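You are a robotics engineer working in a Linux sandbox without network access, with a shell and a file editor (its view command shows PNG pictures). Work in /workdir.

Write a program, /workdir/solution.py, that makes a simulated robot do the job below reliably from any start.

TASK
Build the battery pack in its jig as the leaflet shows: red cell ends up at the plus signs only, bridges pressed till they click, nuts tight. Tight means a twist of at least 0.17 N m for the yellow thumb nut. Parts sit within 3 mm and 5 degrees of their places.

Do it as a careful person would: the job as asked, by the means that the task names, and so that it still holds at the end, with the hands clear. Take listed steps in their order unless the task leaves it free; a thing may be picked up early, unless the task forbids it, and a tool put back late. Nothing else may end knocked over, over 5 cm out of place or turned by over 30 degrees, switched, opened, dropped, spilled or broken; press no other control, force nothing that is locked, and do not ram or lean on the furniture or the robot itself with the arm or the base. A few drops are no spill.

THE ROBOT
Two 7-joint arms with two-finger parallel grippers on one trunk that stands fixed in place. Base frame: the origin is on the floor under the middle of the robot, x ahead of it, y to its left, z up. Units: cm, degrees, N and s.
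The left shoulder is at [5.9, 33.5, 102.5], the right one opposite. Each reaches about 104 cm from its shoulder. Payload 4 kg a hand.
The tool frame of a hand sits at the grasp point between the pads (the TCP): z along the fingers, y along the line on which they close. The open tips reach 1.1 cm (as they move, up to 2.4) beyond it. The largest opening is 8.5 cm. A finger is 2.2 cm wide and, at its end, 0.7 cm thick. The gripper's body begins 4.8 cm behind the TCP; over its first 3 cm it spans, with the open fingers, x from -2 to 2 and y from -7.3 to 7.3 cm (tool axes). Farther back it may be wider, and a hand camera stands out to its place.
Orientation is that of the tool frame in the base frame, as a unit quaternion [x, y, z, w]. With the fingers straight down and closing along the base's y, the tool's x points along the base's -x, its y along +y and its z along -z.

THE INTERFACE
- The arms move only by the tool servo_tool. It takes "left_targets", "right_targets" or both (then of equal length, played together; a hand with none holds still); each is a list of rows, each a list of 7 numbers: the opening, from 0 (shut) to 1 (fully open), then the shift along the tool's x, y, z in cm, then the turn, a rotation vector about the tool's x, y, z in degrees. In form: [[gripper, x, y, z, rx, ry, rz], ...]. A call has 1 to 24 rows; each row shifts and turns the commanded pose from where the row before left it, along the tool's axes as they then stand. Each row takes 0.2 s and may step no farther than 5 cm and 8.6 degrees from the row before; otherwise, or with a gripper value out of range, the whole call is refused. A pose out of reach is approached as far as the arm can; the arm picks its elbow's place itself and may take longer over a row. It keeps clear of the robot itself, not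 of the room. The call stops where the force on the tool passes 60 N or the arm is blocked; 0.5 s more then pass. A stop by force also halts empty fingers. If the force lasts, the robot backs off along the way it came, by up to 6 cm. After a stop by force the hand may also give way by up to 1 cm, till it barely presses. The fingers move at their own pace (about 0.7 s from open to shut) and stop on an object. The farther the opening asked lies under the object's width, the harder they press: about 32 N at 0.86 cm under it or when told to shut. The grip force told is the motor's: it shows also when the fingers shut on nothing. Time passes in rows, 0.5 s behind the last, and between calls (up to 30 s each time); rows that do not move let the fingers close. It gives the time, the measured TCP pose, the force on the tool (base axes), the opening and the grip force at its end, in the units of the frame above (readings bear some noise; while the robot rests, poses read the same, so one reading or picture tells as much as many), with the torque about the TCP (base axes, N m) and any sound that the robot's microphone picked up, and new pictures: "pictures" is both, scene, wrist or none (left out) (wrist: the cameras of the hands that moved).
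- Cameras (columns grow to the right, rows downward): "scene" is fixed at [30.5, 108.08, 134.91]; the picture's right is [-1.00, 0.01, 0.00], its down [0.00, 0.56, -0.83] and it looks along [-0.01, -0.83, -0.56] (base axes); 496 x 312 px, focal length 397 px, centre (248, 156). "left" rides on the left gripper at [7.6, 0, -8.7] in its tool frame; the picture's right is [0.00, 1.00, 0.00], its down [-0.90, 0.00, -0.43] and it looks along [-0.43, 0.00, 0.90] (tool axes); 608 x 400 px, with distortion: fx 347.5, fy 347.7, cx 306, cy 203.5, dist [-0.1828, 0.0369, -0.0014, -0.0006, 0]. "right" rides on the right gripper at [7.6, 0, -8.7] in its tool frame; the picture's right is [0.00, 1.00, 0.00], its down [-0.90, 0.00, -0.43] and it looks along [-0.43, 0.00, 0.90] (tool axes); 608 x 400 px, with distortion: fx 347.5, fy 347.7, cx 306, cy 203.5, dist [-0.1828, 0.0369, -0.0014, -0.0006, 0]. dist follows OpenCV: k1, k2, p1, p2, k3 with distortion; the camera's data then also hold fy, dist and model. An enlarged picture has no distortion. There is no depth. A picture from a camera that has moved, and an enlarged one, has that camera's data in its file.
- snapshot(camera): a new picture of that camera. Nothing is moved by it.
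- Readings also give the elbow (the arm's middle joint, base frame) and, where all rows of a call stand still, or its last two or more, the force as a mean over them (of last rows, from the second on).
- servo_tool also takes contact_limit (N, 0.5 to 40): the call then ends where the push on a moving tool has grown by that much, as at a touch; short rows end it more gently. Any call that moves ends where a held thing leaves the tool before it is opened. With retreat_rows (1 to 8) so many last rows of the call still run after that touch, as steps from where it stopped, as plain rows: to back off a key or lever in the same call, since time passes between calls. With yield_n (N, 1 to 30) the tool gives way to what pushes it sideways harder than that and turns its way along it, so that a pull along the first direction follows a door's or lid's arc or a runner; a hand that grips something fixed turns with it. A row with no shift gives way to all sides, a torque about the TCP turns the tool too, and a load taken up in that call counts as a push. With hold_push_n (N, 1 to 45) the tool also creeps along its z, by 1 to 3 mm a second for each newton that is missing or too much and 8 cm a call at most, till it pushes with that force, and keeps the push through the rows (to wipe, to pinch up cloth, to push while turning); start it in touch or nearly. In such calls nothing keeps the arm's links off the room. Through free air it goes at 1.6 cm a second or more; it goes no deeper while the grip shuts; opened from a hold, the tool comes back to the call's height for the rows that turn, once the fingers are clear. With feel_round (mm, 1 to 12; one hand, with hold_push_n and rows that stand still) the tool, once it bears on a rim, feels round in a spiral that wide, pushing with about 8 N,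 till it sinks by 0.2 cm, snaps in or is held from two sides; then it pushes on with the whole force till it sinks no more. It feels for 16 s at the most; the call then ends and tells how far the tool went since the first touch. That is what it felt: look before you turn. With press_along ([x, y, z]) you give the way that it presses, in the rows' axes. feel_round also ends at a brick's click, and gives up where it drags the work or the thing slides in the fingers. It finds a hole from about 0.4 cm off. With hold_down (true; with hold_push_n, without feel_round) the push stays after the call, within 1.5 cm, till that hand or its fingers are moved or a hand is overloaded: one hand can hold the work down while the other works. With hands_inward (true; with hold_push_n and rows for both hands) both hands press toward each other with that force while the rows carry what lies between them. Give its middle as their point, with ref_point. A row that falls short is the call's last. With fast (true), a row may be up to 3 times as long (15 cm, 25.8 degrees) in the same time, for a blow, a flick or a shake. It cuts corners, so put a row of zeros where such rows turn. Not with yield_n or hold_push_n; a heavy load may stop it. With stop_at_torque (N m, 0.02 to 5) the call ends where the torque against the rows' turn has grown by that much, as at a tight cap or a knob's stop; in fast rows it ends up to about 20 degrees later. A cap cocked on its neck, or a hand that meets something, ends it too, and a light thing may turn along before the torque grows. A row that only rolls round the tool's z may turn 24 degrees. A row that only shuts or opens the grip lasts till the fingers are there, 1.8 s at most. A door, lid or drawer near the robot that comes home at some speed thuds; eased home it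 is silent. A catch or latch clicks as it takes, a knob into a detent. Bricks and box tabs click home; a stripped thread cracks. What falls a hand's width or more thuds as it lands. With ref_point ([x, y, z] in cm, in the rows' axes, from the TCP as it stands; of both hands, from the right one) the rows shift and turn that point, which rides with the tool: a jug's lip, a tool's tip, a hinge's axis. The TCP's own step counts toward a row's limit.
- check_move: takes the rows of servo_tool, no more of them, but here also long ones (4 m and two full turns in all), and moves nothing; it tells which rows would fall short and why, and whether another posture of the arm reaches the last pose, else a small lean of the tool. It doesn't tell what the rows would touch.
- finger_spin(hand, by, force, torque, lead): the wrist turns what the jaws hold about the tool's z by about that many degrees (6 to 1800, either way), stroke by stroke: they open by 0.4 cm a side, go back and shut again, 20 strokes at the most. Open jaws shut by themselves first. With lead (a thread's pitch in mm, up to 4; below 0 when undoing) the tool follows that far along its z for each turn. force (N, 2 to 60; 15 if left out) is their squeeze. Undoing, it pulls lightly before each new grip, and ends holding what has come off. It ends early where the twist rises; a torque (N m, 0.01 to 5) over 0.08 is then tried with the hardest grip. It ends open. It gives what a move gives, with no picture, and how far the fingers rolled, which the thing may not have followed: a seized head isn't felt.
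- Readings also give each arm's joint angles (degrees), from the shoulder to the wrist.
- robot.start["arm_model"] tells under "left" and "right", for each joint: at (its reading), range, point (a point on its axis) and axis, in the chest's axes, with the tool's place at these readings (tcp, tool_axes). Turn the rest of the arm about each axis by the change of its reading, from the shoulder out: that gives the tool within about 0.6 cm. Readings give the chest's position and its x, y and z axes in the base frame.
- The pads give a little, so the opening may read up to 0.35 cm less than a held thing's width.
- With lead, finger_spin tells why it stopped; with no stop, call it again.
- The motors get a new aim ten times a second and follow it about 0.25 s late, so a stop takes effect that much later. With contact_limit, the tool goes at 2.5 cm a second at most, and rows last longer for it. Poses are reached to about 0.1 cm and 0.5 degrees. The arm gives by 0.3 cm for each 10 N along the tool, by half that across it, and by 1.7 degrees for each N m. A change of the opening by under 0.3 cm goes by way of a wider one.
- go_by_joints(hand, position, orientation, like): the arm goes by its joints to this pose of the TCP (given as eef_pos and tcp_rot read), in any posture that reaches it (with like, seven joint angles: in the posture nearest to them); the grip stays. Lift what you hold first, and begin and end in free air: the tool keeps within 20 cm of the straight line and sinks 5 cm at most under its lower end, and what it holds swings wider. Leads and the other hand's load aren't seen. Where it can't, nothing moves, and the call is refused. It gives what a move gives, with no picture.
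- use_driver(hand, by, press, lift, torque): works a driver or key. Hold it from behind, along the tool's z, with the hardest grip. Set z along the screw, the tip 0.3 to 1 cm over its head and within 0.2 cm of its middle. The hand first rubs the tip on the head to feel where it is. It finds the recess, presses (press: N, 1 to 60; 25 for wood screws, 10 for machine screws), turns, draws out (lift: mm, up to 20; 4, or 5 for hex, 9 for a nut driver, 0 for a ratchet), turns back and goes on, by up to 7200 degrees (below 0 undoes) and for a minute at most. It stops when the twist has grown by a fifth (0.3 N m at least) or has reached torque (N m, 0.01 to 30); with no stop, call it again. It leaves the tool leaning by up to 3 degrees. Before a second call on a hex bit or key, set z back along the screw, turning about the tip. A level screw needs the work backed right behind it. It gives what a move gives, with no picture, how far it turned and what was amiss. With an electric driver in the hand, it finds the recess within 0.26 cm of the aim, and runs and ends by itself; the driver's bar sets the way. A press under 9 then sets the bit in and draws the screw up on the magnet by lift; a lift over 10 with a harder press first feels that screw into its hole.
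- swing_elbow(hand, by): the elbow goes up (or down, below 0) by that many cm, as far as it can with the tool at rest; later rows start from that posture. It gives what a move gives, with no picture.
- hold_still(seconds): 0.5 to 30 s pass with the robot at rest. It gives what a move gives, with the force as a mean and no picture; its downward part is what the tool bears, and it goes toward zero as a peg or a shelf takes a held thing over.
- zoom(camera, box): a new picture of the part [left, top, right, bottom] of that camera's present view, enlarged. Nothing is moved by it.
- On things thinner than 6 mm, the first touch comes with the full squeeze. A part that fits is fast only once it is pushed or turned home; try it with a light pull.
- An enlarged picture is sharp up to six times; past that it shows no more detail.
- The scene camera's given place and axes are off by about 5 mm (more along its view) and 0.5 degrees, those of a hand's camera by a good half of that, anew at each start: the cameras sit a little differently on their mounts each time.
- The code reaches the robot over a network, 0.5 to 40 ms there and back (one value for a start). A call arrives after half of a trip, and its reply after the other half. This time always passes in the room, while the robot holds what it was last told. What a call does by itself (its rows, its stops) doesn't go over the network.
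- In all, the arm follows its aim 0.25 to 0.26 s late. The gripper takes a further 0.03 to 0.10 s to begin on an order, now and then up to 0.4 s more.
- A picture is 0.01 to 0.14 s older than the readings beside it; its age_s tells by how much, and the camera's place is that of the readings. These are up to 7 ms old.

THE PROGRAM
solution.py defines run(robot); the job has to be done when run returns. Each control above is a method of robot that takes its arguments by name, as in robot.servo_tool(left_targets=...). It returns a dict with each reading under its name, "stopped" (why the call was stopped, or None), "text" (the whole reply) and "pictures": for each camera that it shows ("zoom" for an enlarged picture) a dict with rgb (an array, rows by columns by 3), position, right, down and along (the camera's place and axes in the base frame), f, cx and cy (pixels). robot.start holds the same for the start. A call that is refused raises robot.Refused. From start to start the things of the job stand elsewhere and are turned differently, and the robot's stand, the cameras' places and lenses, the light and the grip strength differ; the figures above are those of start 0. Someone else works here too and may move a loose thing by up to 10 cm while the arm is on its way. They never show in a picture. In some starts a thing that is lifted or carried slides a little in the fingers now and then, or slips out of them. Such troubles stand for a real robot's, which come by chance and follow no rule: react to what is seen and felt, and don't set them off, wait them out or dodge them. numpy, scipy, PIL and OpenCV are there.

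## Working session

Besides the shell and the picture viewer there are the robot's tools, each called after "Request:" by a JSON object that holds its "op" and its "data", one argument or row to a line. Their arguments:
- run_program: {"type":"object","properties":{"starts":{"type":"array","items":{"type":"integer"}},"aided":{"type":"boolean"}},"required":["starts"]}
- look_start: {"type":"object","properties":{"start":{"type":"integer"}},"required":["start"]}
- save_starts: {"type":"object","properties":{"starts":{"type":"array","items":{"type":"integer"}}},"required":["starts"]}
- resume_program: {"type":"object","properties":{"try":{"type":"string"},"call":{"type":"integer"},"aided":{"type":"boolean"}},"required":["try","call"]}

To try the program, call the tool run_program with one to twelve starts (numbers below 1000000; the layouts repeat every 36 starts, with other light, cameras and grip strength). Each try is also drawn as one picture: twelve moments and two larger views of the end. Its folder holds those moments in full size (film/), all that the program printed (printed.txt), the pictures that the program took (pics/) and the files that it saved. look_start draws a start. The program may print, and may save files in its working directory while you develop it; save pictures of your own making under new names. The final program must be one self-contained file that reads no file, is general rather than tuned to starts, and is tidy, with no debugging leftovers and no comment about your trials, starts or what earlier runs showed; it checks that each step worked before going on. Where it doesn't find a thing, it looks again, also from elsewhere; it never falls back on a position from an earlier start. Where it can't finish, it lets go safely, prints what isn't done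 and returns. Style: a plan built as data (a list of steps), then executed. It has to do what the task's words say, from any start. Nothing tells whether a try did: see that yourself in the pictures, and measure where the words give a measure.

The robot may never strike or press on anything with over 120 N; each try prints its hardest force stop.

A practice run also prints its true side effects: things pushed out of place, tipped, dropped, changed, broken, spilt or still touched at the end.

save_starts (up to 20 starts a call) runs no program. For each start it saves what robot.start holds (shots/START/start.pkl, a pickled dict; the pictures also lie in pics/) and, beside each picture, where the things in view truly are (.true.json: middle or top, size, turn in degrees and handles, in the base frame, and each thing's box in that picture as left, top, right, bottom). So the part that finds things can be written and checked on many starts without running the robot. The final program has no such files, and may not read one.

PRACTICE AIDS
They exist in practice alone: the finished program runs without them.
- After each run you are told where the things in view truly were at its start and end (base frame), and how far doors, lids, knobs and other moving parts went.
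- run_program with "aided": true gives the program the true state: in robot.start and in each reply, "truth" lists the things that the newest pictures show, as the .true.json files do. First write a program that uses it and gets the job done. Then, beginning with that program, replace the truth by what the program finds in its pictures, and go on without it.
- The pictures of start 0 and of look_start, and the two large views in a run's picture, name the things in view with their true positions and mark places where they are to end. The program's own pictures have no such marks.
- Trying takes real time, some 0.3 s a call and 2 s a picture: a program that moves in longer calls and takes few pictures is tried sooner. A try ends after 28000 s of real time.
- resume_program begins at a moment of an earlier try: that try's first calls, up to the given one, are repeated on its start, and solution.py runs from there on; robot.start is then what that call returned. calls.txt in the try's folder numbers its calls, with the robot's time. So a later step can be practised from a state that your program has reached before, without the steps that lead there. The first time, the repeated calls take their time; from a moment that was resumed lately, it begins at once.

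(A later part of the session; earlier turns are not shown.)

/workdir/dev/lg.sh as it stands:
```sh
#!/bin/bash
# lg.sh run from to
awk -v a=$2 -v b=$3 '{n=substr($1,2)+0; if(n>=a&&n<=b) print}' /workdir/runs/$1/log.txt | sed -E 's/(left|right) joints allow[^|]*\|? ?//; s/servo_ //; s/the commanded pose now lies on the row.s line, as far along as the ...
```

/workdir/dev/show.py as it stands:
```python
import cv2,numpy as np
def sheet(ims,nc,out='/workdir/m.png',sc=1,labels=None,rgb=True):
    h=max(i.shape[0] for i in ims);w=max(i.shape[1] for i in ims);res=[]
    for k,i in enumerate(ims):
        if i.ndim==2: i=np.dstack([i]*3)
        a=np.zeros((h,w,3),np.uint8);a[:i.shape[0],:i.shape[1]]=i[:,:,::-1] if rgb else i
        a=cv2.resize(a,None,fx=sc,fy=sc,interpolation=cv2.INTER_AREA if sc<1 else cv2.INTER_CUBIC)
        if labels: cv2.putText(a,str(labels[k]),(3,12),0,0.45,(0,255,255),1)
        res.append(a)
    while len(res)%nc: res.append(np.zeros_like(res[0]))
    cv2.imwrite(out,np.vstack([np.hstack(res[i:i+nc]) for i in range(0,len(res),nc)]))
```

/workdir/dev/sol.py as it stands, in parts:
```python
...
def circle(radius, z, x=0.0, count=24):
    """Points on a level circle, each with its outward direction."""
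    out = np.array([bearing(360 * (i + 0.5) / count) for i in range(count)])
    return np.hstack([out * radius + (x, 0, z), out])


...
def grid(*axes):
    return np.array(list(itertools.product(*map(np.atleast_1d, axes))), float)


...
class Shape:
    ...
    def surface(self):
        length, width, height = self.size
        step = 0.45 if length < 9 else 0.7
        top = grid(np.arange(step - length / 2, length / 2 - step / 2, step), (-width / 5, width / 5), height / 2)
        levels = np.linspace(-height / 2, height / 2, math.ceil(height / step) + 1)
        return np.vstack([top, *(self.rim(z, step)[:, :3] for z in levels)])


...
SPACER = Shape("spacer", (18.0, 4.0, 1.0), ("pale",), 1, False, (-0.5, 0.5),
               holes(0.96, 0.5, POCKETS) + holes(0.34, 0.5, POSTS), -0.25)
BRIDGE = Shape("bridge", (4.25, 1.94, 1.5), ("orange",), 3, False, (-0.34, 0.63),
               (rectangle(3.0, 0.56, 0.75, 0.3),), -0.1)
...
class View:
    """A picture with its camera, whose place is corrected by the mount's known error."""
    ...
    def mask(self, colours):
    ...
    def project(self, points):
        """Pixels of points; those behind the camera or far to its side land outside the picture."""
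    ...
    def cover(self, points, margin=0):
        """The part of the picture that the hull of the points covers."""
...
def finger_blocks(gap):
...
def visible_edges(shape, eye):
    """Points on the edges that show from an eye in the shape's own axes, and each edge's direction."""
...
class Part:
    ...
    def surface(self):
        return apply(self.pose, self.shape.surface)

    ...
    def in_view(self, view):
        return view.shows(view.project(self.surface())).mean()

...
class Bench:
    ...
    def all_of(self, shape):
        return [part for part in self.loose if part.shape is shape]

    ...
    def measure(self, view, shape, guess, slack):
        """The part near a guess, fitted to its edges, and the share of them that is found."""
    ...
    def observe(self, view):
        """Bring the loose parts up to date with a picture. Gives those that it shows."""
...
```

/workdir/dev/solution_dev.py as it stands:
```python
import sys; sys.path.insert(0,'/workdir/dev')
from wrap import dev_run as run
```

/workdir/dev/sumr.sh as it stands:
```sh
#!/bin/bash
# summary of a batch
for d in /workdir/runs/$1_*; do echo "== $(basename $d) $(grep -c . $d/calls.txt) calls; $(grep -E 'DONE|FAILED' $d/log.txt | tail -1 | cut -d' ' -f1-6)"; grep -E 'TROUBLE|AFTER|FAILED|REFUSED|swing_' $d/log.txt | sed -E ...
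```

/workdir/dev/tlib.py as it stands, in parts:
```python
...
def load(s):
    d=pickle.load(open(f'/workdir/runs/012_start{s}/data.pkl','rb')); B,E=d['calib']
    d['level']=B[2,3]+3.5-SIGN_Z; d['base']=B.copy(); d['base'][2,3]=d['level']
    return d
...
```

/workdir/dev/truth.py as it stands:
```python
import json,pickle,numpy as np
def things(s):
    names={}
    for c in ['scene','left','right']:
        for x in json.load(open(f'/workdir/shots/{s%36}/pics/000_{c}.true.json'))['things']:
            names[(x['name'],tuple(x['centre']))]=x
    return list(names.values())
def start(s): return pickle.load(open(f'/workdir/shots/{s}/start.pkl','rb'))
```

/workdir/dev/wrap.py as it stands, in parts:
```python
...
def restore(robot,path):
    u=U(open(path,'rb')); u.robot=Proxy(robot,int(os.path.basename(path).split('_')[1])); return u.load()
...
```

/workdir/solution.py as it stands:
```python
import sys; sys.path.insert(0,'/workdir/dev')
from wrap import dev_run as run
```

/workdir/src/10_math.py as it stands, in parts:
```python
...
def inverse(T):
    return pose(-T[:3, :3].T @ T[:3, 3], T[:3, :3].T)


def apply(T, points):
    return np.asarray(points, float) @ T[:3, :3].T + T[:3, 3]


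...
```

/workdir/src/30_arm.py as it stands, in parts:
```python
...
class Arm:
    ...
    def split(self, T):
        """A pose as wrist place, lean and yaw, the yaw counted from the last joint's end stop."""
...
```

Request:
{"op": "run_program", "data": {
  "starts": [0,7,11,3,20,1,2,4],
  "aided": true
}}

```text
start 0: the program ran to its end; ended at 930 s after 585 calls; force stops 0; side effects: none; picture: runs/017_start0/film.png
truly, at the start (base frame, cm): purple cell middle [24.1, 52.9, 77.4], turned 81.0 degrees; purple cell middle [32.5, 54.0, 77.8], turned -90.0 degrees; purple cell middle [26.8, 40.6, 77.4], turned 17.0 degrees; purple cell middle [32.5, 48.4, 77.8], turned -90.0 degrees; purple cell middle [35.6, 42.1, 77.4], turned -64.0 degrees; purple cell middle [32.5, 45.6, 77.8], turned -90.0 degrees; cell spacer middle [23.4, 17.4, 74.7], turned 86.0 degrees; pack hood middle [34.2, 18.2, 75.1], turned -78.0 degrees; link bridge middle [42.3, 47.9, 74.9], turned -52.0 degrees; link bridge middle [45.2, 56.2, 74.9], turned 50.0 degrees; link bridge middle [50.7, 58.3, 74.9], turned 95.0 degrees; yellow thumb nut middle [43.8, 15.3, 74.9], turned 175.0 degrees; yellow thumb nut middle [48.1, 10.3, 74.9], turned 61.0 degrees; pack base middle [45.5, 31.5, 79.9], turned -90.0 degrees
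truly, at the end (base frame, cm): cell spacer middle [45.5, 31.4, 81.7], turned 90.0 degrees; pack hood middle [45.5, 31.4, 83.1], turned -90.0 degrees; yellow thumb nut middle [45.5, 39.4, 84.7], turned 178.0 degrees; yellow thumb nut middle [45.5, 23.6, 84.7], turned 44.0 degrees; brown return box left back ear middle [40.5, -77.8, 74.1], turned to 0.0 degrees (shut 90.0, open 0.0); brown return box left side middle [29.3, -77.8, 74.1], turned to 0.0 degrees (shut 90.0, open 0.0); brown return box left front ear middle [18.1, -77.8, 74.1], turned to -0.0 degrees (shut 90.0, open 0.0); brown return box back wall middle [40.6, -90.5, 74.1], turned to -0.0 degrees (shut 90.0, open 0.0); brown return box middle [29.3, -90.5, 74.1], turned -90.0 degrees
truly, parts that move: brown return box left back ear turns from 90 (shut) to 0 (open) degrees: 0 at the start, 0 to 0 on the way, 0 at the end; brown return box left side turns from 90 (shut) to 0 (open) degrees: 0 at the start, 0 to 0 on the way, 0 at the end; brown return box left lid wing turns from 90 (shut) to 0 (open) degrees: 0 at the start, 0 to 0 on the way, 0 at the end; brown return box left front ear turns from 90 (shut) to 0 (open) degrees: -0 at the start, -0 to -0 on the way, -0 at the end; brown return box back wall turns from 90 (shut) to 0 (open) degrees: -0 at the start, -0 to -0 on the way, -0 at the end
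The pack is built.

start 7: the program ran to its end; ended at 670 s after 382 calls; force stops 0; side effects: none; picture: runs/017_start7/film.png
truly, at the start (base frame, cm): purple cell middle [40.6, 19.9, 77.4], turned 85.0 degrees; purple cell middle [47.5, 19.0, 77.8], turned -90.0 degrees; purple cell middle [51.4, -2.3, 77.4], turned -149.0 degrees; purple cell middle [47.5, 13.4, 77.8], turned -90.0 degrees; purple cell middle [43.0, -0.2, 77.4], turned -144.0 degrees; purple cell middle [47.5, 10.6, 77.8], turned -90.0 degrees; cell spacer middle [42.4, -20.1, 74.7], turned -95.0 degrees; pack hood middle [58.6, -26.4, 75.1], turned 8.0 degrees; link bridge middle [60.1, 17.3, 74.9], turned 177.0 degrees; link bridge middle [68.2, 23.1, 74.9], turned 20.0 degrees; link bridge middle [63.9, 11.2, 74.9], turned -131.0 degrees; yellow thumb nut middle [59.2, -17.3, 74.9], turned -80.0 degrees; yellow thumb nut middle [65.5, -17.3, 74.9], turned 84.0 degrees; pack base middle [60.5, -3.5, 79.9], turned -90.0 degrees; amplifier board middle [69.9, 50.5, 77.3], turned -90.0 degrees
truly, at the end (base frame, cm): cell spacer middle [60.5, -3.6, 81.7], turned -90.0 degrees; pack hood middle [60.5, -3.5, 83.1], turned 90.0 degrees; link bridge middle [60.5, 1.0, 82.6], turned 89.0 degrees; link bridge middle [60.5, -3.6, 82.6], turned -91.0 degrees; link bridge middle [60.5, -8.2, 82.6], turned 89.0 degrees; yellow thumb nut middle [60.5, -11.4, 84.7], turned -113.0 degrees; yellow thumb nut middle [60.5, 4.4, 84.7], turned 68.0 degrees
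The pack is built.

start 11: the program ran to its end; ended at 605 s after 376 calls; force stops 0; side effects: none; picture: runs/017_start11/film.png
truly, at the start (base frame, cm): purple cell middle [31.8, 20.7, 77.4], turned 110.0 degrees; purple cell middle [37.5, 19.0, 77.8], turned -90.0 degrees; purple cell middle [39.6, 0.2, 77.4], turned -151.0 degrees; purple cell middle [37.5, 13.4, 77.8], turned -90.0 degrees; purple cell middle [30.2, 14.5, 77.4], turned -122.0 degrees; purple cell middle [37.5, 10.6, 77.8], turned -90.0 degrees; cell spacer middle [33.6, -19.5, 74.7], turned 89.0 degrees; pack hood middle [40.7, -13.4, 75.1], turned 98.0 degrees; link bridge middle [45.3, 14.5, 74.9], turned -180.0 degrees; link bridge middle [43.0, 8.6, 74.9], turned -71.0 degrees; link bridge middle [57.9, 14.4, 74.9], turned -84.0 degrees; yellow thumb nut middle [54.4, -30.0, 74.9], turned -51.0 degrees; yellow thumb nut middle [57.4, -12.9, 74.9], turned -62.0 degrees; pack base middle [50.5, -3.5, 79.9], turned -90.0 degrees; leaflet middle [77.5, -2.5, 87.5], turned -88.0 degrees; amplifier board middle [59.9, 50.5, 77.3], turned -90.0 degrees
truly, at the end (base frame, cm): purple cell middle [50.5, -9.3, 78.5], turned -120.0 degrees; cell spacer middle [50.5, -3.6, 81.7], turned 90.0 degrees; pack hood middle [50.5, -3.5, 83.1], turned 90.0 degrees; yellow thumb nut middle [50.5, -11.4, 84.7], turned -66.0 degrees; yellow thumb nut middle [50.5, 4.4, 84.7], turned -74.0 degrees; blue speaker cell middle [57.9, 60.5, 75.7], turned -90.0 degrees; speaker shell middle [57.5, 82.0, 76.6], turned -90.0 degrees; parts board middle [62.0, 60.5, 74.9], turned -90.0 degrees; amplifier board middle [59.9, 50.5, 77.3], turned -90.0 degrees
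The pack is built.

start 3: the program ran to its end; ended at 610 s after 373 calls; force stops 0; side effects: none; picture: runs/017_start3/film.png
truly, at the start (base frame, cm): purple cell middle [66.5, 9.8, 77.4], turned -109.0 degrees; purple cell middle [68.2, 22.3, 77.8], turned -135.0 degrees; purple cell middle [58.2, 22.4, 77.4], turned -133.0 degrees; purple cell middle [64.3, 18.3, 77.8], turned -135.0 degrees; purple cell middle [50.0, 13.9, 77.4], turned -66.0 degrees; purple cell middle [62.3, 16.3, 77.8], turned -135.0 degrees; cell spacer middle [44.4, 2.4, 74.7], turned -133.0 degrees; pack hood middle [44.2, -6.7, 75.1], turned -135.0 degrees; link bridge middle [81.8, 19.9, 74.7], turned -29.0 degrees; link bridge middle [73.3, 18.8, 74.9], turned 56.0 degrees; link bridge middle [75.9, -3.5, 74.9], turned 139.0 degrees; yellow thumb nut middle [50.1, -15.0, 74.9], turned 112.0 degrees; yellow thumb nut middle [54.1, -23.3, 74.9], turned -148.0 degrees; pack base middle [61.5, -2.8, 79.9], turned -135.0 degrees
truly, at the end (base frame, cm): purple cell middle [62.4, -2.0, 78.5], turned -124.0 degrees; purple cell middle [57.5, -6.9, 78.5], turned -166.0 degrees; purple cell middle [65.6, 1.3, 78.5], turned -74.0 degrees; purple cell middle [60.7, -3.6, 78.5], turned -150.0 degrees; purple cell middle [59.1, -5.2, 78.5], turned -82.0 degrees; purple cell middle [64.0, -0.4, 78.5], turned -136.0 degrees; cell spacer middle [61.6, -2.8, 81.7], turned -135.0 degrees; pack hood middle [61.5, -2.8, 83.1], turned -135.0 degrees; yellow thumb nut middle [67.2, 2.7, 84.7], turned 102.0 degrees; yellow thumb nut middle [55.9, -8.4, 84.7], turned -161.0 degrees
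The pack is built.

start 20: the program ran to its end; ended at 893 s after 494 calls; force stops 0; side effects: none; picture: runs/017_start20/film.png
truly, at the start (base frame, cm): purple cell middle [58.8, 20.4, 77.4], turned 67.0 degrees; purple cell middle [68.2, 22.3, 77.8], turned -135.0 degrees; purple cell middle [59.4, 7.4, 77.4], turned -91.0 degrees; purple cell middle [64.3, 18.3, 77.8], turned -135.0 degrees; purple cell middle [53.8, 6.7, 77.4], turned 42.0 degrees; purple cell middle [62.3, 16.3, 77.8], turned -135.0 degrees; cell spacer middle [38.1, -0.3, 74.7], turned -165.0 degrees; pack hood middle [48.3, -4.8, 75.1], turned -135.0 degrees; link bridge middle [65.0, 9.3, 74.9], turned 24.0 degrees; link bridge middle [72.9, 9.4, 74.9], turned 46.0 degrees; link bridge middle [82.1, 4.7, 74.9], turned -101.0 degrees; yellow thumb nut middle [46.1, -21.0, 74.9], turned 37.0 degrees; yellow thumb nut middle [51.9, -22.6, 74.9], turned -134.0 degrees; pack base middle [61.5, -2.8, 79.9], turned -135.0 degrees; leaflet middle [79.4, -23.8, 87.5], turned -121.0 degrees
truly, at the end (base frame, cm): purple cell middle [59.1, -5.2, 78.5], turned 98.0 degrees; purple cell middle [64.0, -0.4, 78.5], turned -136.0 degrees; purple cell middle [65.6, 1.2, 78.5], turned 14.0 degrees; purple cell middle [57.4, -6.8, 78.5], turned -151.0 degrees; purple cell middle [62.3, -2.0, 78.5], turned 27.0 degrees; purple cell middle [60.7, -3.6, 78.5], turned -136.0 degrees; cell spacer middle [61.5, -2.8, 81.7], turned -135.0 degrees; pack hood middle [61.5, -2.8, 83.1], turned -135.0 degrees; yellow thumb nut middle [67.1, 2.7, 84.7], turned 39.0 degrees; yellow thumb nut middle [55.9, -8.4, 84.7], turned -154.0 degrees
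The pack is built.

start 1: the program ran to its end; ended at 822 s after 465 calls; force stops 0; side effects: none; picture: runs/017_start1/film.png
truly, at the start (base frame, cm): purple cell middle [61.5, 21.3, 77.4], turned 24.0 degrees; purple cell middle [71.8, 18.7, 77.8], turned -135.0 degrees; purple cell middle [58.5, 16.5, 77.4], turned -57.0 degrees; purple cell middle [67.8, 14.8, 77.8], turned -135.0 degrees; purple cell middle [62.4, 0.2, 77.4], turned 47.0 degrees; purple cell middle [65.8, 12.8, 77.8], turned -135.0 degrees; cell spacer middle [39.1, -6.0, 74.7], turned -129.0 degrees; pack hood middle [52.3, 0.6, 75.1], turned -52.0 degrees; link bridge middle [81.2, 7.1, 74.9], turned -32.0 degrees; link bridge middle [78.1, 12.5, 74.9], turned -121.0 degrees; link bridge middle [90.9, 11.0, 74.7], turned 33.0 degrees; yellow thumb nut middle [51.0, -16.7, 74.9], turned 2.0 degrees; yellow thumb nut middle [56.2, -20.8, 74.9], turned -139.0 degrees; pack base middle [65.1, -6.4, 79.9], turned -135.0 degrees; leaflet middle [79.8, -19.5, 87.5], turned -128.0 degrees
truly, at the end (base frame, cm): cell spacer middle [65.1, -6.3, 81.7], turned -136.0 degrees; pack hood middle [65.0, -6.4, 83.1], turned -136.0 degrees; link bridge middle [68.4, -3.1, 82.6], turned 44.0 degrees; link bridge middle [65.1, -6.3, 82.6], turned -135.0 degrees; link bridge middle [61.8, -9.5, 82.6], turned 45.0 degrees; yellow thumb nut middle [59.5, -11.9, 84.7], turned -28.0 degrees; yellow thumb nut middle [70.7, -0.8, 84.7], turned -153.0 degrees
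The pack is built.

start 2: the program ran to its end; ended at 695 s after 422 calls; force stops 0; side effects: none; picture: runs/017_start2/film.png
truly, at the start (base frame, cm): purple cell middle [31.6, 19.3, 77.2], turned 147.0 degrees; purple cell middle [37.5, 9.0, 77.8], turned -90.0 degrees; purple cell middle [45.7, 2.8, 77.4], turned -17.0 degrees; purple cell middle [37.5, 3.4, 77.8], turned -90.0 degrees; purple cell middle [37.5, -5.0, 77.8], turned -90.0 degrees; purple cell middle [37.5, 0.6, 77.8], turned -90.0 degrees; cell spacer middle [37.4, -19.0, 74.7], turned -2.0 degrees; pack hood middle [53.8, -27.4, 75.1], turned -178.0 degrees; link bridge middle [45.7, 16.5, 74.7], turned -105.0 degrees; link bridge middle [57.8, -5.3, 74.9], turned -84.0 degrees; link bridge middle [60.2, 8.9, 74.9], turned -23.0 degrees; yellow thumb nut middle [49.9, -35.9, 74.9], turned -4.0 degrees; yellow thumb nut middle [59.3, -13.7, 74.9], turned 118.0 degrees; pack base middle [50.5, -13.5, 79.9], turned -90.0 degrees; leaflet middle [79.1, -14.2, 87.5], turned -101.0 degrees; amplifier board middle [59.9, 40.5, 77.3], turned -90.0 degrees
truly, at the end (base frame, cm): purple cell middle [50.5, -19.3, 78.5], turned -121.0 degrees; cell spacer middle [50.5, -13.5, 81.7], turned 90.0 degrees; pack hood middle [50.5, -13.4, 83.1], turned -90.0 degrees; link bridge middle [50.5, -8.9, 82.6], turned -91.0 degrees; link bridge middle [50.5, -18.1, 82.6], turned -90.0 degrees; link bridge middle [50.5, -13.5, 82.6], turned -90.0 degrees; yellow thumb nut middle [50.5, -21.4, 84.7], turned -19.0 degrees; yellow thumb nut middle [50.5, -5.6, 84.7], turned 102.0 degrees
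The pack is built.

start 4: the program ran to its end; ended at 1541 s after 736 calls; force stops 0; side effects: none; picture: runs/017_start4/film.png
truly, at the start (base frame, cm): purple cell middle [72.5, 25.7, 77.2], turned -43.0 degrees; purple cell middle [71.8, 18.7, 77.8], turned -135.0 degrees; purple cell middle [63.3, 22.7, 77.4], turned -100.0 degrees; purple cell middle [67.8, 14.8, 77.8], turned -135.0 degrees; purple cell middle [60.8, 15.6, 77.4], turned 146.0 degrees; purple cell middle [65.8, 12.8, 77.8], turned -135.0 degrees; cell spacer middle [40.2, -3.3, 74.7], turned -134.0 degrees; pack hood middle [52.5, -1.5, 75.1], turned -140.0 degrees; link bridge middle [90.4, 15.5, 74.7], turned 112.0 degrees; link bridge middle [81.3, 16.3, 74.9], turned -130.0 degrees; link bridge middle [80.9, -4.1, 74.9], turned 0.0 degrees; yellow thumb nut middle [47.2, -14.4, 74.9], turned 1.0 degrees; yellow thumb nut middle [51.0, -27.3, 74.9], turned -21.0 degrees; pack base middle [65.1, -6.4, 79.9], turned -135.0 degrees; leaflet middle [79.4, -28.0, 87.5], turned -137.0 degrees
truly, at the end (base frame, cm): purple cell middle [62.6, -8.9, 78.5], turned -58.0 degrees; purple cell middle [60.9, -10.5, 78.6], turned -166.0 degrees; cell spacer middle [65.0, -6.5, 81.7], turned -135.0 degrees; pack hood middle [52.5, -1.5, 75.1], turned -140.0 degrees; link bridge middle [87.5, 21.1, 74.7], turned 112.0 degrees; link bridge middle [68.3, -3.2, 82.6], turned -135.0 degrees; link bridge middle [65.0, -6.5, 82.6], turned 45.0 degrees; yellow thumb nut middle [47.2, -14.4, 74.9], turned 1.0 degrees; yellow thumb nut middle [51.0, -27.3, 74.9], turned -21.0 degrees
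Not done: bridge 3 clicked in; hood over the bridges; thumb nut 1 on i
```

```bash
cd /workdir
dev/sumr.sh 017 250 9; grep -h SEATED runs/017_*/log.txt | awk '{print $4,$5}' | sort -n | head -8 | tr '\n' ';'
```

```text
== 017_start0 585 calls; [585 930s] DONE withdraw real 1459
[230 371s] approach>search>travel>raise_elbow l swing_ 0 {by: 12.098582653597719} [23.24,14.08,78.45] F [0.5,-0.4,0.4] M [0.01,0.03,0.01] g 5.3 0.1 left hand out of reach,approached as far as the arm can: row 1
[264 423s] TROUBLE the spacer is never where it was seen
[299 476s] approach>search>travel>raise_elbow l swing_ 0 {by: 12.168092345388553} [23.16,13.96,78.68] F [0.3,0.0,-0.2] M [-0.01,0.0,-0.01] g 5.32 0.0 left hand out of reach,approached as far as the arm can: row 1
[426 652s] put>travel>raise_elbow l swing_ 0 {by: 13.49981131763979} [43.77,15.38,79.47] F [-0.3,0.1,0.0] M [0.02,0.0,0.02] g 2.28 31.6 left hand out of reach,approached as far as the arm can: row 1
[500 784s] approach>travel>raise_elbow l swing_ 0 {by: 25.172691798501443} [45.45,39.42,88.91] F [-0.9,-0.1,-0.3] M [0.0,0.01,-0.01] g 3.41 0.1 left hand out of reach,approached as far as the arm can: row 1
[584 927s] withdraw>travel>raise_elbow l swing_ 0 {by: 21.171782298748347} [45.4,23.72,94.83] F [-0.3,-0.5,0.6] M [-0.01,0.01,-0.01] g 3.27 0.1 left hand out of reach,approached as far as the arm can: row 1
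== 017_start1 465 calls; [465 822s] DONE withdraw real 1280
[211 372s] approach>travel>raise_elbow l swing_ 0 {by: 15.219025969168793} [64.18,22.86,79.13] F [0.4,0.5,-0.2] M [-0.01,-0.02,0.01] g 3.09 0.0 left hand out of reach,approached as far as the arm can: row 1
[463 816s] withdraw>travel>raise_elbow r swing_ 0 {by: 15.877528370992456} [59.47,-11.9,94.74] F [-0.3,-0.4,0.1] M [-0.02,0.03,0.01] g 3.24 0.0 right hand out of reach,approached as far as the arm can: row 1
== 017_start11 376 calls; [376 606s] DONE withdraw real 916
[23 42s] prepare>survey>calibrate>travel>raise_elbow r swing_ 0 {by: 14.05653784862842} [47.13,5.87,99.91] F [0.0,0.0,0.8] M [0.01,-0.01,-0.02] g 8.51 0.0 right hand out of reach,approached as far as the arm can: row 1
[290 454s] approach>travel>travel>raise_elbow l swing_ 0 {by: 14.256638849252328} [50.37,4.35,88.84] F [-0.3,0.6,0.0] M [0.04,0.0,-0.01] g 3.22 0.1 left hand out of reach,approached as far as the arm can: row 1
[374 600s] withdraw>travel>raise_elbow r swing_ 0 {by: 20.72053273564531} [50.35,-11.39,94.8] F [0.3,0.1,1.8] M [-0.01,-0.02,-0.02] g 4.29 0.1 right hand out of reach,approached as far as the arm can: row 1
== 017_start2 422 calls; [422 695s] DONE withdraw real 1056
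[23 42s] prepare>survey>calibrate>travel>raise_elbow r swing_ 0 {by: 15.889521160919365} [48.9,-3.7,99.89] F [0.2,-0.3,0.3] M [-0.01,0.02,0.02] g 8.52 0.0 right hand out of reach,approached as far as the arm can: row 1
[138 219s] TROUBLE the spacer slipped out of the fingers
[143 225s] AFTER DROP spacer [ 37.42 -19.01 79.22] [(acer,[37.3,-19.1,74.7],-2.0,0)] lacks 0
[234 368s] TROUBLE the hood slipped out of the fingers
[239 374s] AFTER DROP hood [ 55.32 -23.25 89.53] [(hood,[54.3,-27.3,75.1],-170.0,0)] lacks 0
[336 533s] approach>travel>raise_elbow r swing_ 0 {by: 20.97343835233962} [50.45,-5.59,88.85] F [0.2,0.4,0.5] M [-0.03,-0.02,-0.03] g 3.3 0.0 right hand out of reach,approached as far as the arm can: row 1
[420 689s] withdraw>travel>raise_elbow r swing_ 0 {by: 20.24817598819526} [50.43,-21.36,94.83] F [-1.5,-0.1,-0.6] M [-0.02,-0.01,0.0] g 4.26 0.0 right hand out of reach,approached as far as the arm can: row 1
== 017_start20 494 calls; [494 894s] DONE withdraw real 1427
[7 16s] prepare>survey>find_base>travel>raise_elbow l swing_ 0 {by: 17.33120012184502} [42.41,20.5,119.95] F [-0.3,0.3,0.3] M [0.02,0.0,0.04] g 8.52 0.0 left hand out of reach,approached as far as the arm can: row 1
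[492 887s] withdraw>travel>raise_elbow r swing_ 0 {by: 16.592322056904052} [55.92,-8.3,94.86] F [-0.1,1.2,-0.8] M [-0.02,0.02,0.03] g 4.15 0.0 right hand out of reach,approached as far as the arm can: row 1
== 017_start3 373 calls; [373 610s] DONE withdraw real 886
[371 604s] withdraw>travel>raise_elbow r swing_ 0 {by: 17.394140074203044} [55.72,-8.34,94.84] F [-0.3,-0.2,0.5] M [0.02,0.03,0.01] g 3.22 0.0 right hand out of reach,approached as far as the arm can: row 1
== 017_start4 736 calls; [736 1541s] DONE withdraw real 1925
[282 538s] TROUBLE the bridge is never where it was seen
[295 564s] approach>travel>raise_elbow l swing_ 0 {by: 12.507616496064742} [35.23,63.99,108.15] F [0.3,-0.4,0.2] M [-0.02,0.0,-0.02] g 8.51 0.1 left hand out of reach,approached as far as the arm can: row 1
[360 704s] approach>travel>raise_elbow l swing_ 0 {by: 12.560335952711412} [34.67,64.04,107.93] F [-0.3,0.4,-0.1] M [0.02,0.0,0.03] g 8.52 0.1 left hand out of reach,approached as far as the arm can: row 1
[374 736s] TROUBLE the bridge is never where it was seen
[427 851s] approach>travel>raise_elbow l swing_ 0 {by: 12.204430477663752} [34.84,63.96,107.96] F [0.1,-0.5,-0.4] M [0.0,0.0,-0.01] g 8.52 0.1 left hand out of reach,approached as far as the arm can: row 1
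[465 937s] TROUBLE the bridge is never where it was seen
[482 970s] approach>travel>raise_elbow l swing_ 0 {by: 12.474364472595838} [34.93,64.2,107.52] F [-0.1,0.4,-0.6] M [0.03,-0.01,0.03] g 8.51 0.1 left hand out of reach,approached as far as the arm can: row 1
[542 1107s] approach>search>travel>raise_elbow r swing_ 0 {by: 12.209054652226468} [64.08,-23.46,97.85] F [-0.1,0.3,-0.4] M [0.04,0.02,0.02] g 8.52 0.0 right hand out of reach,approached as far as the arm can: row 1
[548 1118s] approach>travel>raise_elbow l swing_ 0 {by: 13.172835447219317} [35.05,63.96,108.06] F [0.2,-0.6,-0.7] M [0.01,0.02,-0.03] g 8.53 0.1 left hand out of reach,approached as far as the arm can: row 1
== 017_start7 382 calls; [382 670s] DONE withdraw real 1039
[304 523s] put>travel>raise_elbow r swing_ 0 {by: 12.519216941442114} [59.07,-16.99,79.49] F [-0.5,0.4,-1.0] M [0.01,0.01,0.0] g 2.28 28.9 right hand out of reach,approached as far as the arm can: row 1
[380 665s] withdraw>travel>raise_elbow r swing_ 0 {by: 13.235062004093825} [60.71,-11.45,94.83] F [0.4,-0.1,0.1] M [-0.03,-0.01,0.02] g 3.35 0.0 right hand out of reach,approached as far as the arm can: row 1
0.39 0.79;0.47 0.89;0.51 0.90;0.64 0.79;0.65 0.89;0.67 0.98;0.68 0.77;0.70 1.00;
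```

```bash
cd /workdir; grep -h -m1 swing_ runs/017_start3/log.txt | cut -c200-; for r in 0 20 1 4 2 7; do echo "$r: $(grep -E 'DONE|FAILED' runs/017_start$r/log.txt | awk '{printf "%s ", substr($1,2)}') searches $(grep -c 'search>look' runs/017_start$r/log.txt) feel $(grep -c feel_round runs/017_start$r/log.txt) press $(grep -c "n': 15" runs/017_start$r/log.txt)"; done; dev/lg.sh 017_start0 136 165 | cut -c1-110; dev/lg.sh 017_start4 236 262 | cut -c1-110
```

```text
e arm can: row 1
0: 34 52 68 84 102 118 145 345 361 378 400 417 434 499 516 580 585  searches 73 feel 0 press 1
20: 31 47 63 81 97 114 130 226 242 273 310 327 344 408 425 489 494  searches 29 feel 4 press 0
1: 30 47 64 80 97 113 130 147 164 195 229 252 268 380 396 460 465  searches 1 feel 3 press 0
4: 30 46 63 79 95 111 127 145 179 219 732 736  searches 162 feel 1 press 0
2: 34 50 66 82 98 114 130 159 175 192 223 255 271 335 353 417 422  searches 2 feel 1 press 0
7: 30 47 63 80 96 112 128 144 161 178 196 214 231 295 313 377 382  searches 0 feel 4 press 1
[136 227s] take l 3 [32.51,54.01,84.1] F [-0.6,-1.3,1.0] g 1.81 31.2 
[137 232s] put>travel l 24 [45.59,25.81,93.52] F [-0.1,-0.5,-0.2] g 1.81 31.3 
[138 234s] put>travel l 4 [45.66,25.86,86.57] F [-0.2,0.1,0.8] g 1.81 31.5 
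[139 234s] put>check_grip snapshot left pic 43
[139 234s] LOAD slid cell pitch 0 fit [-0. 0.04 -0.18] turn -0.0 e 0.76 true [ 0. -0.06 -0.07] 180
[139 234s] LOAD full cell pitch 0 fit [-0.1 0.06 -0.08] turn 0.3 e 0.71 true [ 0. -0.06 -0.07] 180
[140 235s] put l 3 {cl: 4} [45.55,25.92,85.51] F [0.1,-0.2,-0.6] g 1.81 31.0 
[141 236s] put l 2 {cl: 4} [45.39,25.94,84.94] F [0.0,-0.5,-1.3] g 1.81 31.9 
[142 239s] put l 15 {cl: 4} [45.42,25.89,82.29] F [1.7,-0.3,1.0] g 1.81 32.2 stopped in row 13 : TOUCH; 
[143 240s] let_go>grip l 1 [45.39,25.88,82.28] F [0.2,-0.5,-0.9] g 2.9 0.0 
[144 242s] let_go l 4 [45.35,25.85,85.36] F [-0.3,-0.2,-0.1] g 2.9 0.0 
[145 242s] snapshot left pic 44
[145 242s] SEATED 1.00 1.00
[145 242s] DONE 5 real 277 [[-8,21,58,84,-18,85,20],[-6,29,-23,111,16,43,65]]
[146 245s] approach>travel l 15 [23.14,13.72,82.37] F [-0.3,0.5,-0.3] g 5.28 0.1 
[147 245s] approach>follow_part>look snapshot left pic 45
[148 248s] approach l 3 {cl: 6} [23.02,14.12,78.8] F [0.2,-0.5,0.2] g 5.28 0.0 
[149 248s] approach>follow_part>look snapshot left pic 46
[150 252s] approach>search>travel l 18 [53.41,31.28,98.01] F [0.4,-1.1,0.1] g 8.54 0.0 
[151 252s] approach>search>look snapshot left pic 47
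[152 255s] approach>search>travel l 8 [59.53,9.56,98.08] F [0.2,-0.1,-0.2] g 8.54 0.0 
[153 255s] approach>search>look snapshot left pic 48
[154 258s] approach>search>travel l 7 [71.5,27.53,98.34] F [0.4,0.3,0.3] g 8.54 0.0 
[155 258s] approach>search>look snapshot left pic 49
[156 260s] approach>search>travel l 7 [65.95,48.95,98.23] F [0.5,0.4,0.9] g 8.54 0.1 
[157 260s] approach>search>look snapshot left pic 50
[158 263s] approach>search>travel l 7 [45.76,54.02,97.93] F [0.2,-0.2,0.4] g 8.54 0.0 
[159 263s] approach>search>look snapshot left pic 51
[160 265s] approach>search>travel l 7 [36.83,36.09,96.74] F [-0.9,-0.1,0.2] g 8.54 0.0 
[161 265s] approach>search>look snapshot left pic 52
[162 270s] approach>travel l 16 [23.08,13.48,82.46] F [-0.7,0.0,0.0] g 5.32 0.1 
[163 270s] approach>follow_part>look snapshot left pic 53
[164 272s] approach l 3 {cl: 6} [23.31,14.08,78.52] F [0.2,-0.2,0.5] g 5.32 0.0 
[165 272s] approach>follow_part>look snapshot left pic 54
[236 434s] approach>search>look snapshot left pic 67
[237 438s] approach>search>travel>travel l 20 [34.94,64.27,107.46] F [-0.6,0.2,-0.7] g 8.5 0.0 
[238 442s] approach>search>travel r 14 [64.35,-23.27,97.97] F [-0.2,0.4,0.3] g 8.52 0.0 
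[239 442s] approach>search>look snapshot right pic 68
[240 444s] approach>search>travel r 5 [77.59,-22.77,99.23] F [0.9,-0.3,0.4] g 8.52 0.0 
[241 444s] approach>search>look snapshot right pic 69
[242 445s] approach>search>travel r 6 [80.76,-5.96,99.0] F [-0.9,-0.2,-1.6] g 8.52 0.1 
[243 445s] approach>search>look snapshot right pic 70
[244 452s] approach>travel>travel r 19 [35.31,-64.03,107.6] F [-0.3,0.2,0.1] g 8.52 0.0 
[245 456s] approach>travel l 19 [84.96,19.48,82.97] F [0.8,-0.1,0.1] g 5.51 0.2 
[246 456s] approach>follow_part>look snapshot left pic 71
[247 460s] approach>search>travel l 12 [65.94,-7.21,99.17] F [-0.2,-0.3,1.1] g 8.52 0.0 
[248 460s] approach>search>look snapshot left pic 72
[249 465s] approach>search>travel>travel l 20 [35.36,64.27,107.95] F [0.1,0.0,0.2] g 8.52 0.1 
[250 469s] approach>search>travel r 14 [64.05,-23.54,98.2] F [-0.3,-1.0,0.2] g 8.52 0.0 
[251 469s] approach>search>look snapshot right pic 73
[252 471s] approach>search>travel r 5 [77.79,-22.78,99.21] F [-0.7,-0.8,0.7] g 8.52 0.0 
[253 471s] approach>search>look snapshot right pic 74
[254 474s] approach>search>travel r 6 [80.86,-6.05,98.92] F [-0.2,-0.6,-0.2] g 8.52 0.0 
[255 474s] approach>search>look snapshot right pic 75
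[256 480s] approach>travel>travel r 19 [35.13,-64.2,108.01] F [0.0,-0.1,0.9] g 8.52 0.0 
[257 485s] approach>travel l 19 [85.04,19.86,82.65] F [-0.4,0.6,-0.6] g 5.54 0.1 
[258 485s] approach>follow_part>look snapshot left pic 76
[259 488s] approach>search>travel l 12 [66.05,-6.84,99.12] F [-0.6,-0.3,-0.5] g 8.51 0.0 
[260 488s] approach>search>look snapshot left pic 77
[261 493s] approach>search>travel>travel l 20 [35.0,64.12,107.64] F [0.6,-0.3,0.6] g 8.51 0.1 
[262 497s] approach>search>travel r 14 [64.59,-23.39,98.08] F [-0.3,-0.9,0.2] g 8.52 0.1 
```

```bash
cd /workdir; cat >> dev/wrap.py <<'P'
def view_at(run,n):
    d=pickle.load(open(f'/workdir/runs/{run}/pic_{n:03d}.pkl','rb')); v=View(d['pic'],d['err'],d['mat'])
    if not d['loaded']:
        for b in finger_blocks(d['gap']): v.hidden|=v.cover(apply(d['tool'],grid(*b)),3)
    return v,d
def state_at(run,n):
    class R: start={}; Refused=Exception
    f=max((f for f in glob.glob(f'/workdir/runs/{run}/state_*.pkl') if int(os.path.basename(f).split('_')[1])<=n),key=lambda f:int(os.path.basename(f).split('_')[1]))
    cwd=os.getcwd(); os.chdir('/tmp'); b=restore(R,f); os.chdir(cwd); return b
def overlay(v,parts):
    im=v.rgb.copy(); im[v.hidden]=im[v.hidden]//2+np.array([0,0,60],np.uint8)
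    for p in parts:
        pts,_=visible_edges(p.shape,apply(inverse(p.pose),v.eye))
        for q in v.project(apply(p.pose,pts)): cv2.circle(im,tuple(np.rint(q).astype(int)),1,(0,255,0),-1)
    return im
P
grep -m3 follow_part runs/017_start20/log.txt >/dev/null; dev/lg.sh 017_start20 130 140 | cut -c1-80;  python3 - <<'P'
import sys; sys.path.insert(0,'/workdir/dev')
from wrap import *
from show import sheet
ims=[]
for run,ns,sh in (('017_start0',(147,149),SPACER),('017_start4',(244,246),BRIDGE)):
    b=state_at(run,ns[0])
    for n in ns:
        if n==244: n=243
        v,d=view_at(run,n)
        for p in b.bench.all_of(sh):
            q,e=b.bench.measure(v,sh,p.pose,max(.4,3/p.sharpness)); c=v.cover(q.surface())&~v.hidden
            print(n,p.place,'inview %.2f e %.2f col %.2f'%(p.in_view(v),e,v.mask(sh.colours)[c].mean() if c.any() else -1),q.place)
        b.bench.observe(v); ims.append(overlay(v,b.bench.all_of(sh)))
sheet(ims,2)
P
```

```text
[130 232s] snapshot left pic 37
[130 232s] SEATED 1.00 1.00
[130 232s] DONE 5 real 286 [[-20,18,38,82,-11,84,12],[42,57,10,51,-9,73,-78]]
[131 236s] approach>travel l 14 [38.07,-0.43,82.39] F [0.6,1.0,-1.2] g 5.26 0.0 
[132 236s] approach>follow_part>look snapshot left pic 38
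[133 238s] approach l 3 {cl: 6} [37.93,-0.32,78.47] F [0.3,-0.2,0.0] g 5.26 0.0 
[134 238s] approach>follow_part>look snapshot left pic 39
[135 242s] approach>search>travel l 14 [65.33,-5.28,98.94] F [-0.4,0.3,-0.4] g 8
[136 242s] approach>search>look snapshot left pic 40
[137 247s] approach>search>travel>travel l 19 [35.07,64.07,108.14] F [0.7,0.1,0.
[138 251s] approach>search>travel r 14 [61.0,-19.08,98.03] F [-0.6,0.6,-0.1] g 8
[139 251s] approach>search>look snapshot right pic 41
[140 253s] approach>search>travel r 6 [75.8,-18.71,99.04] F [0.8,-0.7,-0.5] g 8.
147 [23.32 17.46 74.71] inview 1.00 e 0.99 col 0.62 [23.38 17.39 74.71]
149 [23.38 17.39 74.71] inview 0.83 e 0.92 col 0.30 [23.38 17.37 74.71]
243 [89.94 14.92 74.75] inview 1.00 e 0.00 col 0.00 [89.94 14.92 74.75]
246 [87.62 20.69 74.75] inview 1.00 e 0.78 col 0.08 [87.43 20.92 74.75]
```

View /workdir/m.png

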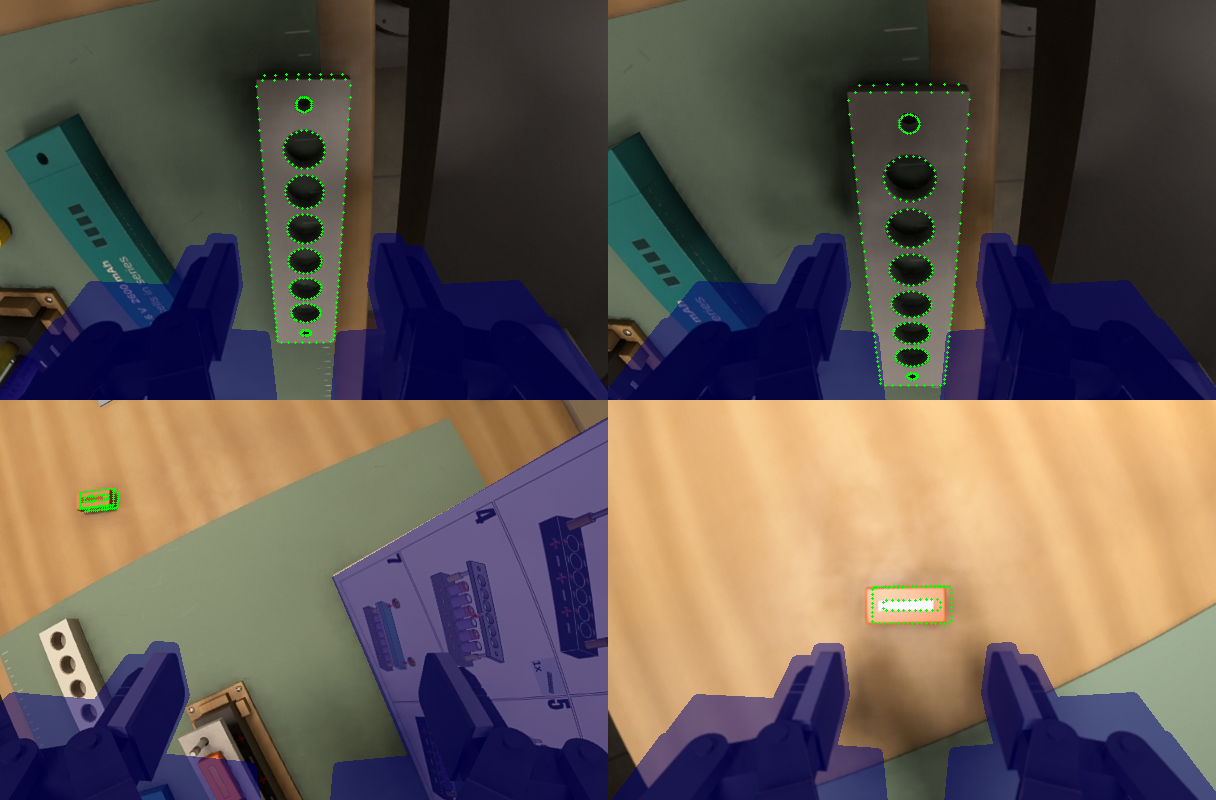

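```bash
cd /workdir; wc -l src/*.py; cat build.sh
```

```text
   11 src/00_head.py
  109 src/10_math.py
   76 src/15_parts.py
  114 src/20_view.py
  198 src/30_arm.py
   58 src/32_hand.py
   96 src/40_fit.py
  124 src/41_spot.py
   66 src/42_base.py
  147 src/50_bench.py
  163 src/60_choose.py
  151 src/70_looking.py
  187 src/80_building.py
   81 src/85_nuts.py
   57 src/90_plan.py
 1638 total
#!/bin/bash
cd /workdir; python3 - <<'P'
import glob
parts=[open(f).read().strip('\n') for f in sorted(glob.glob('src/*.py'))]
open('dev/sol.py','w').write('\n\n\n'.join(parts)+'\n')
P
```

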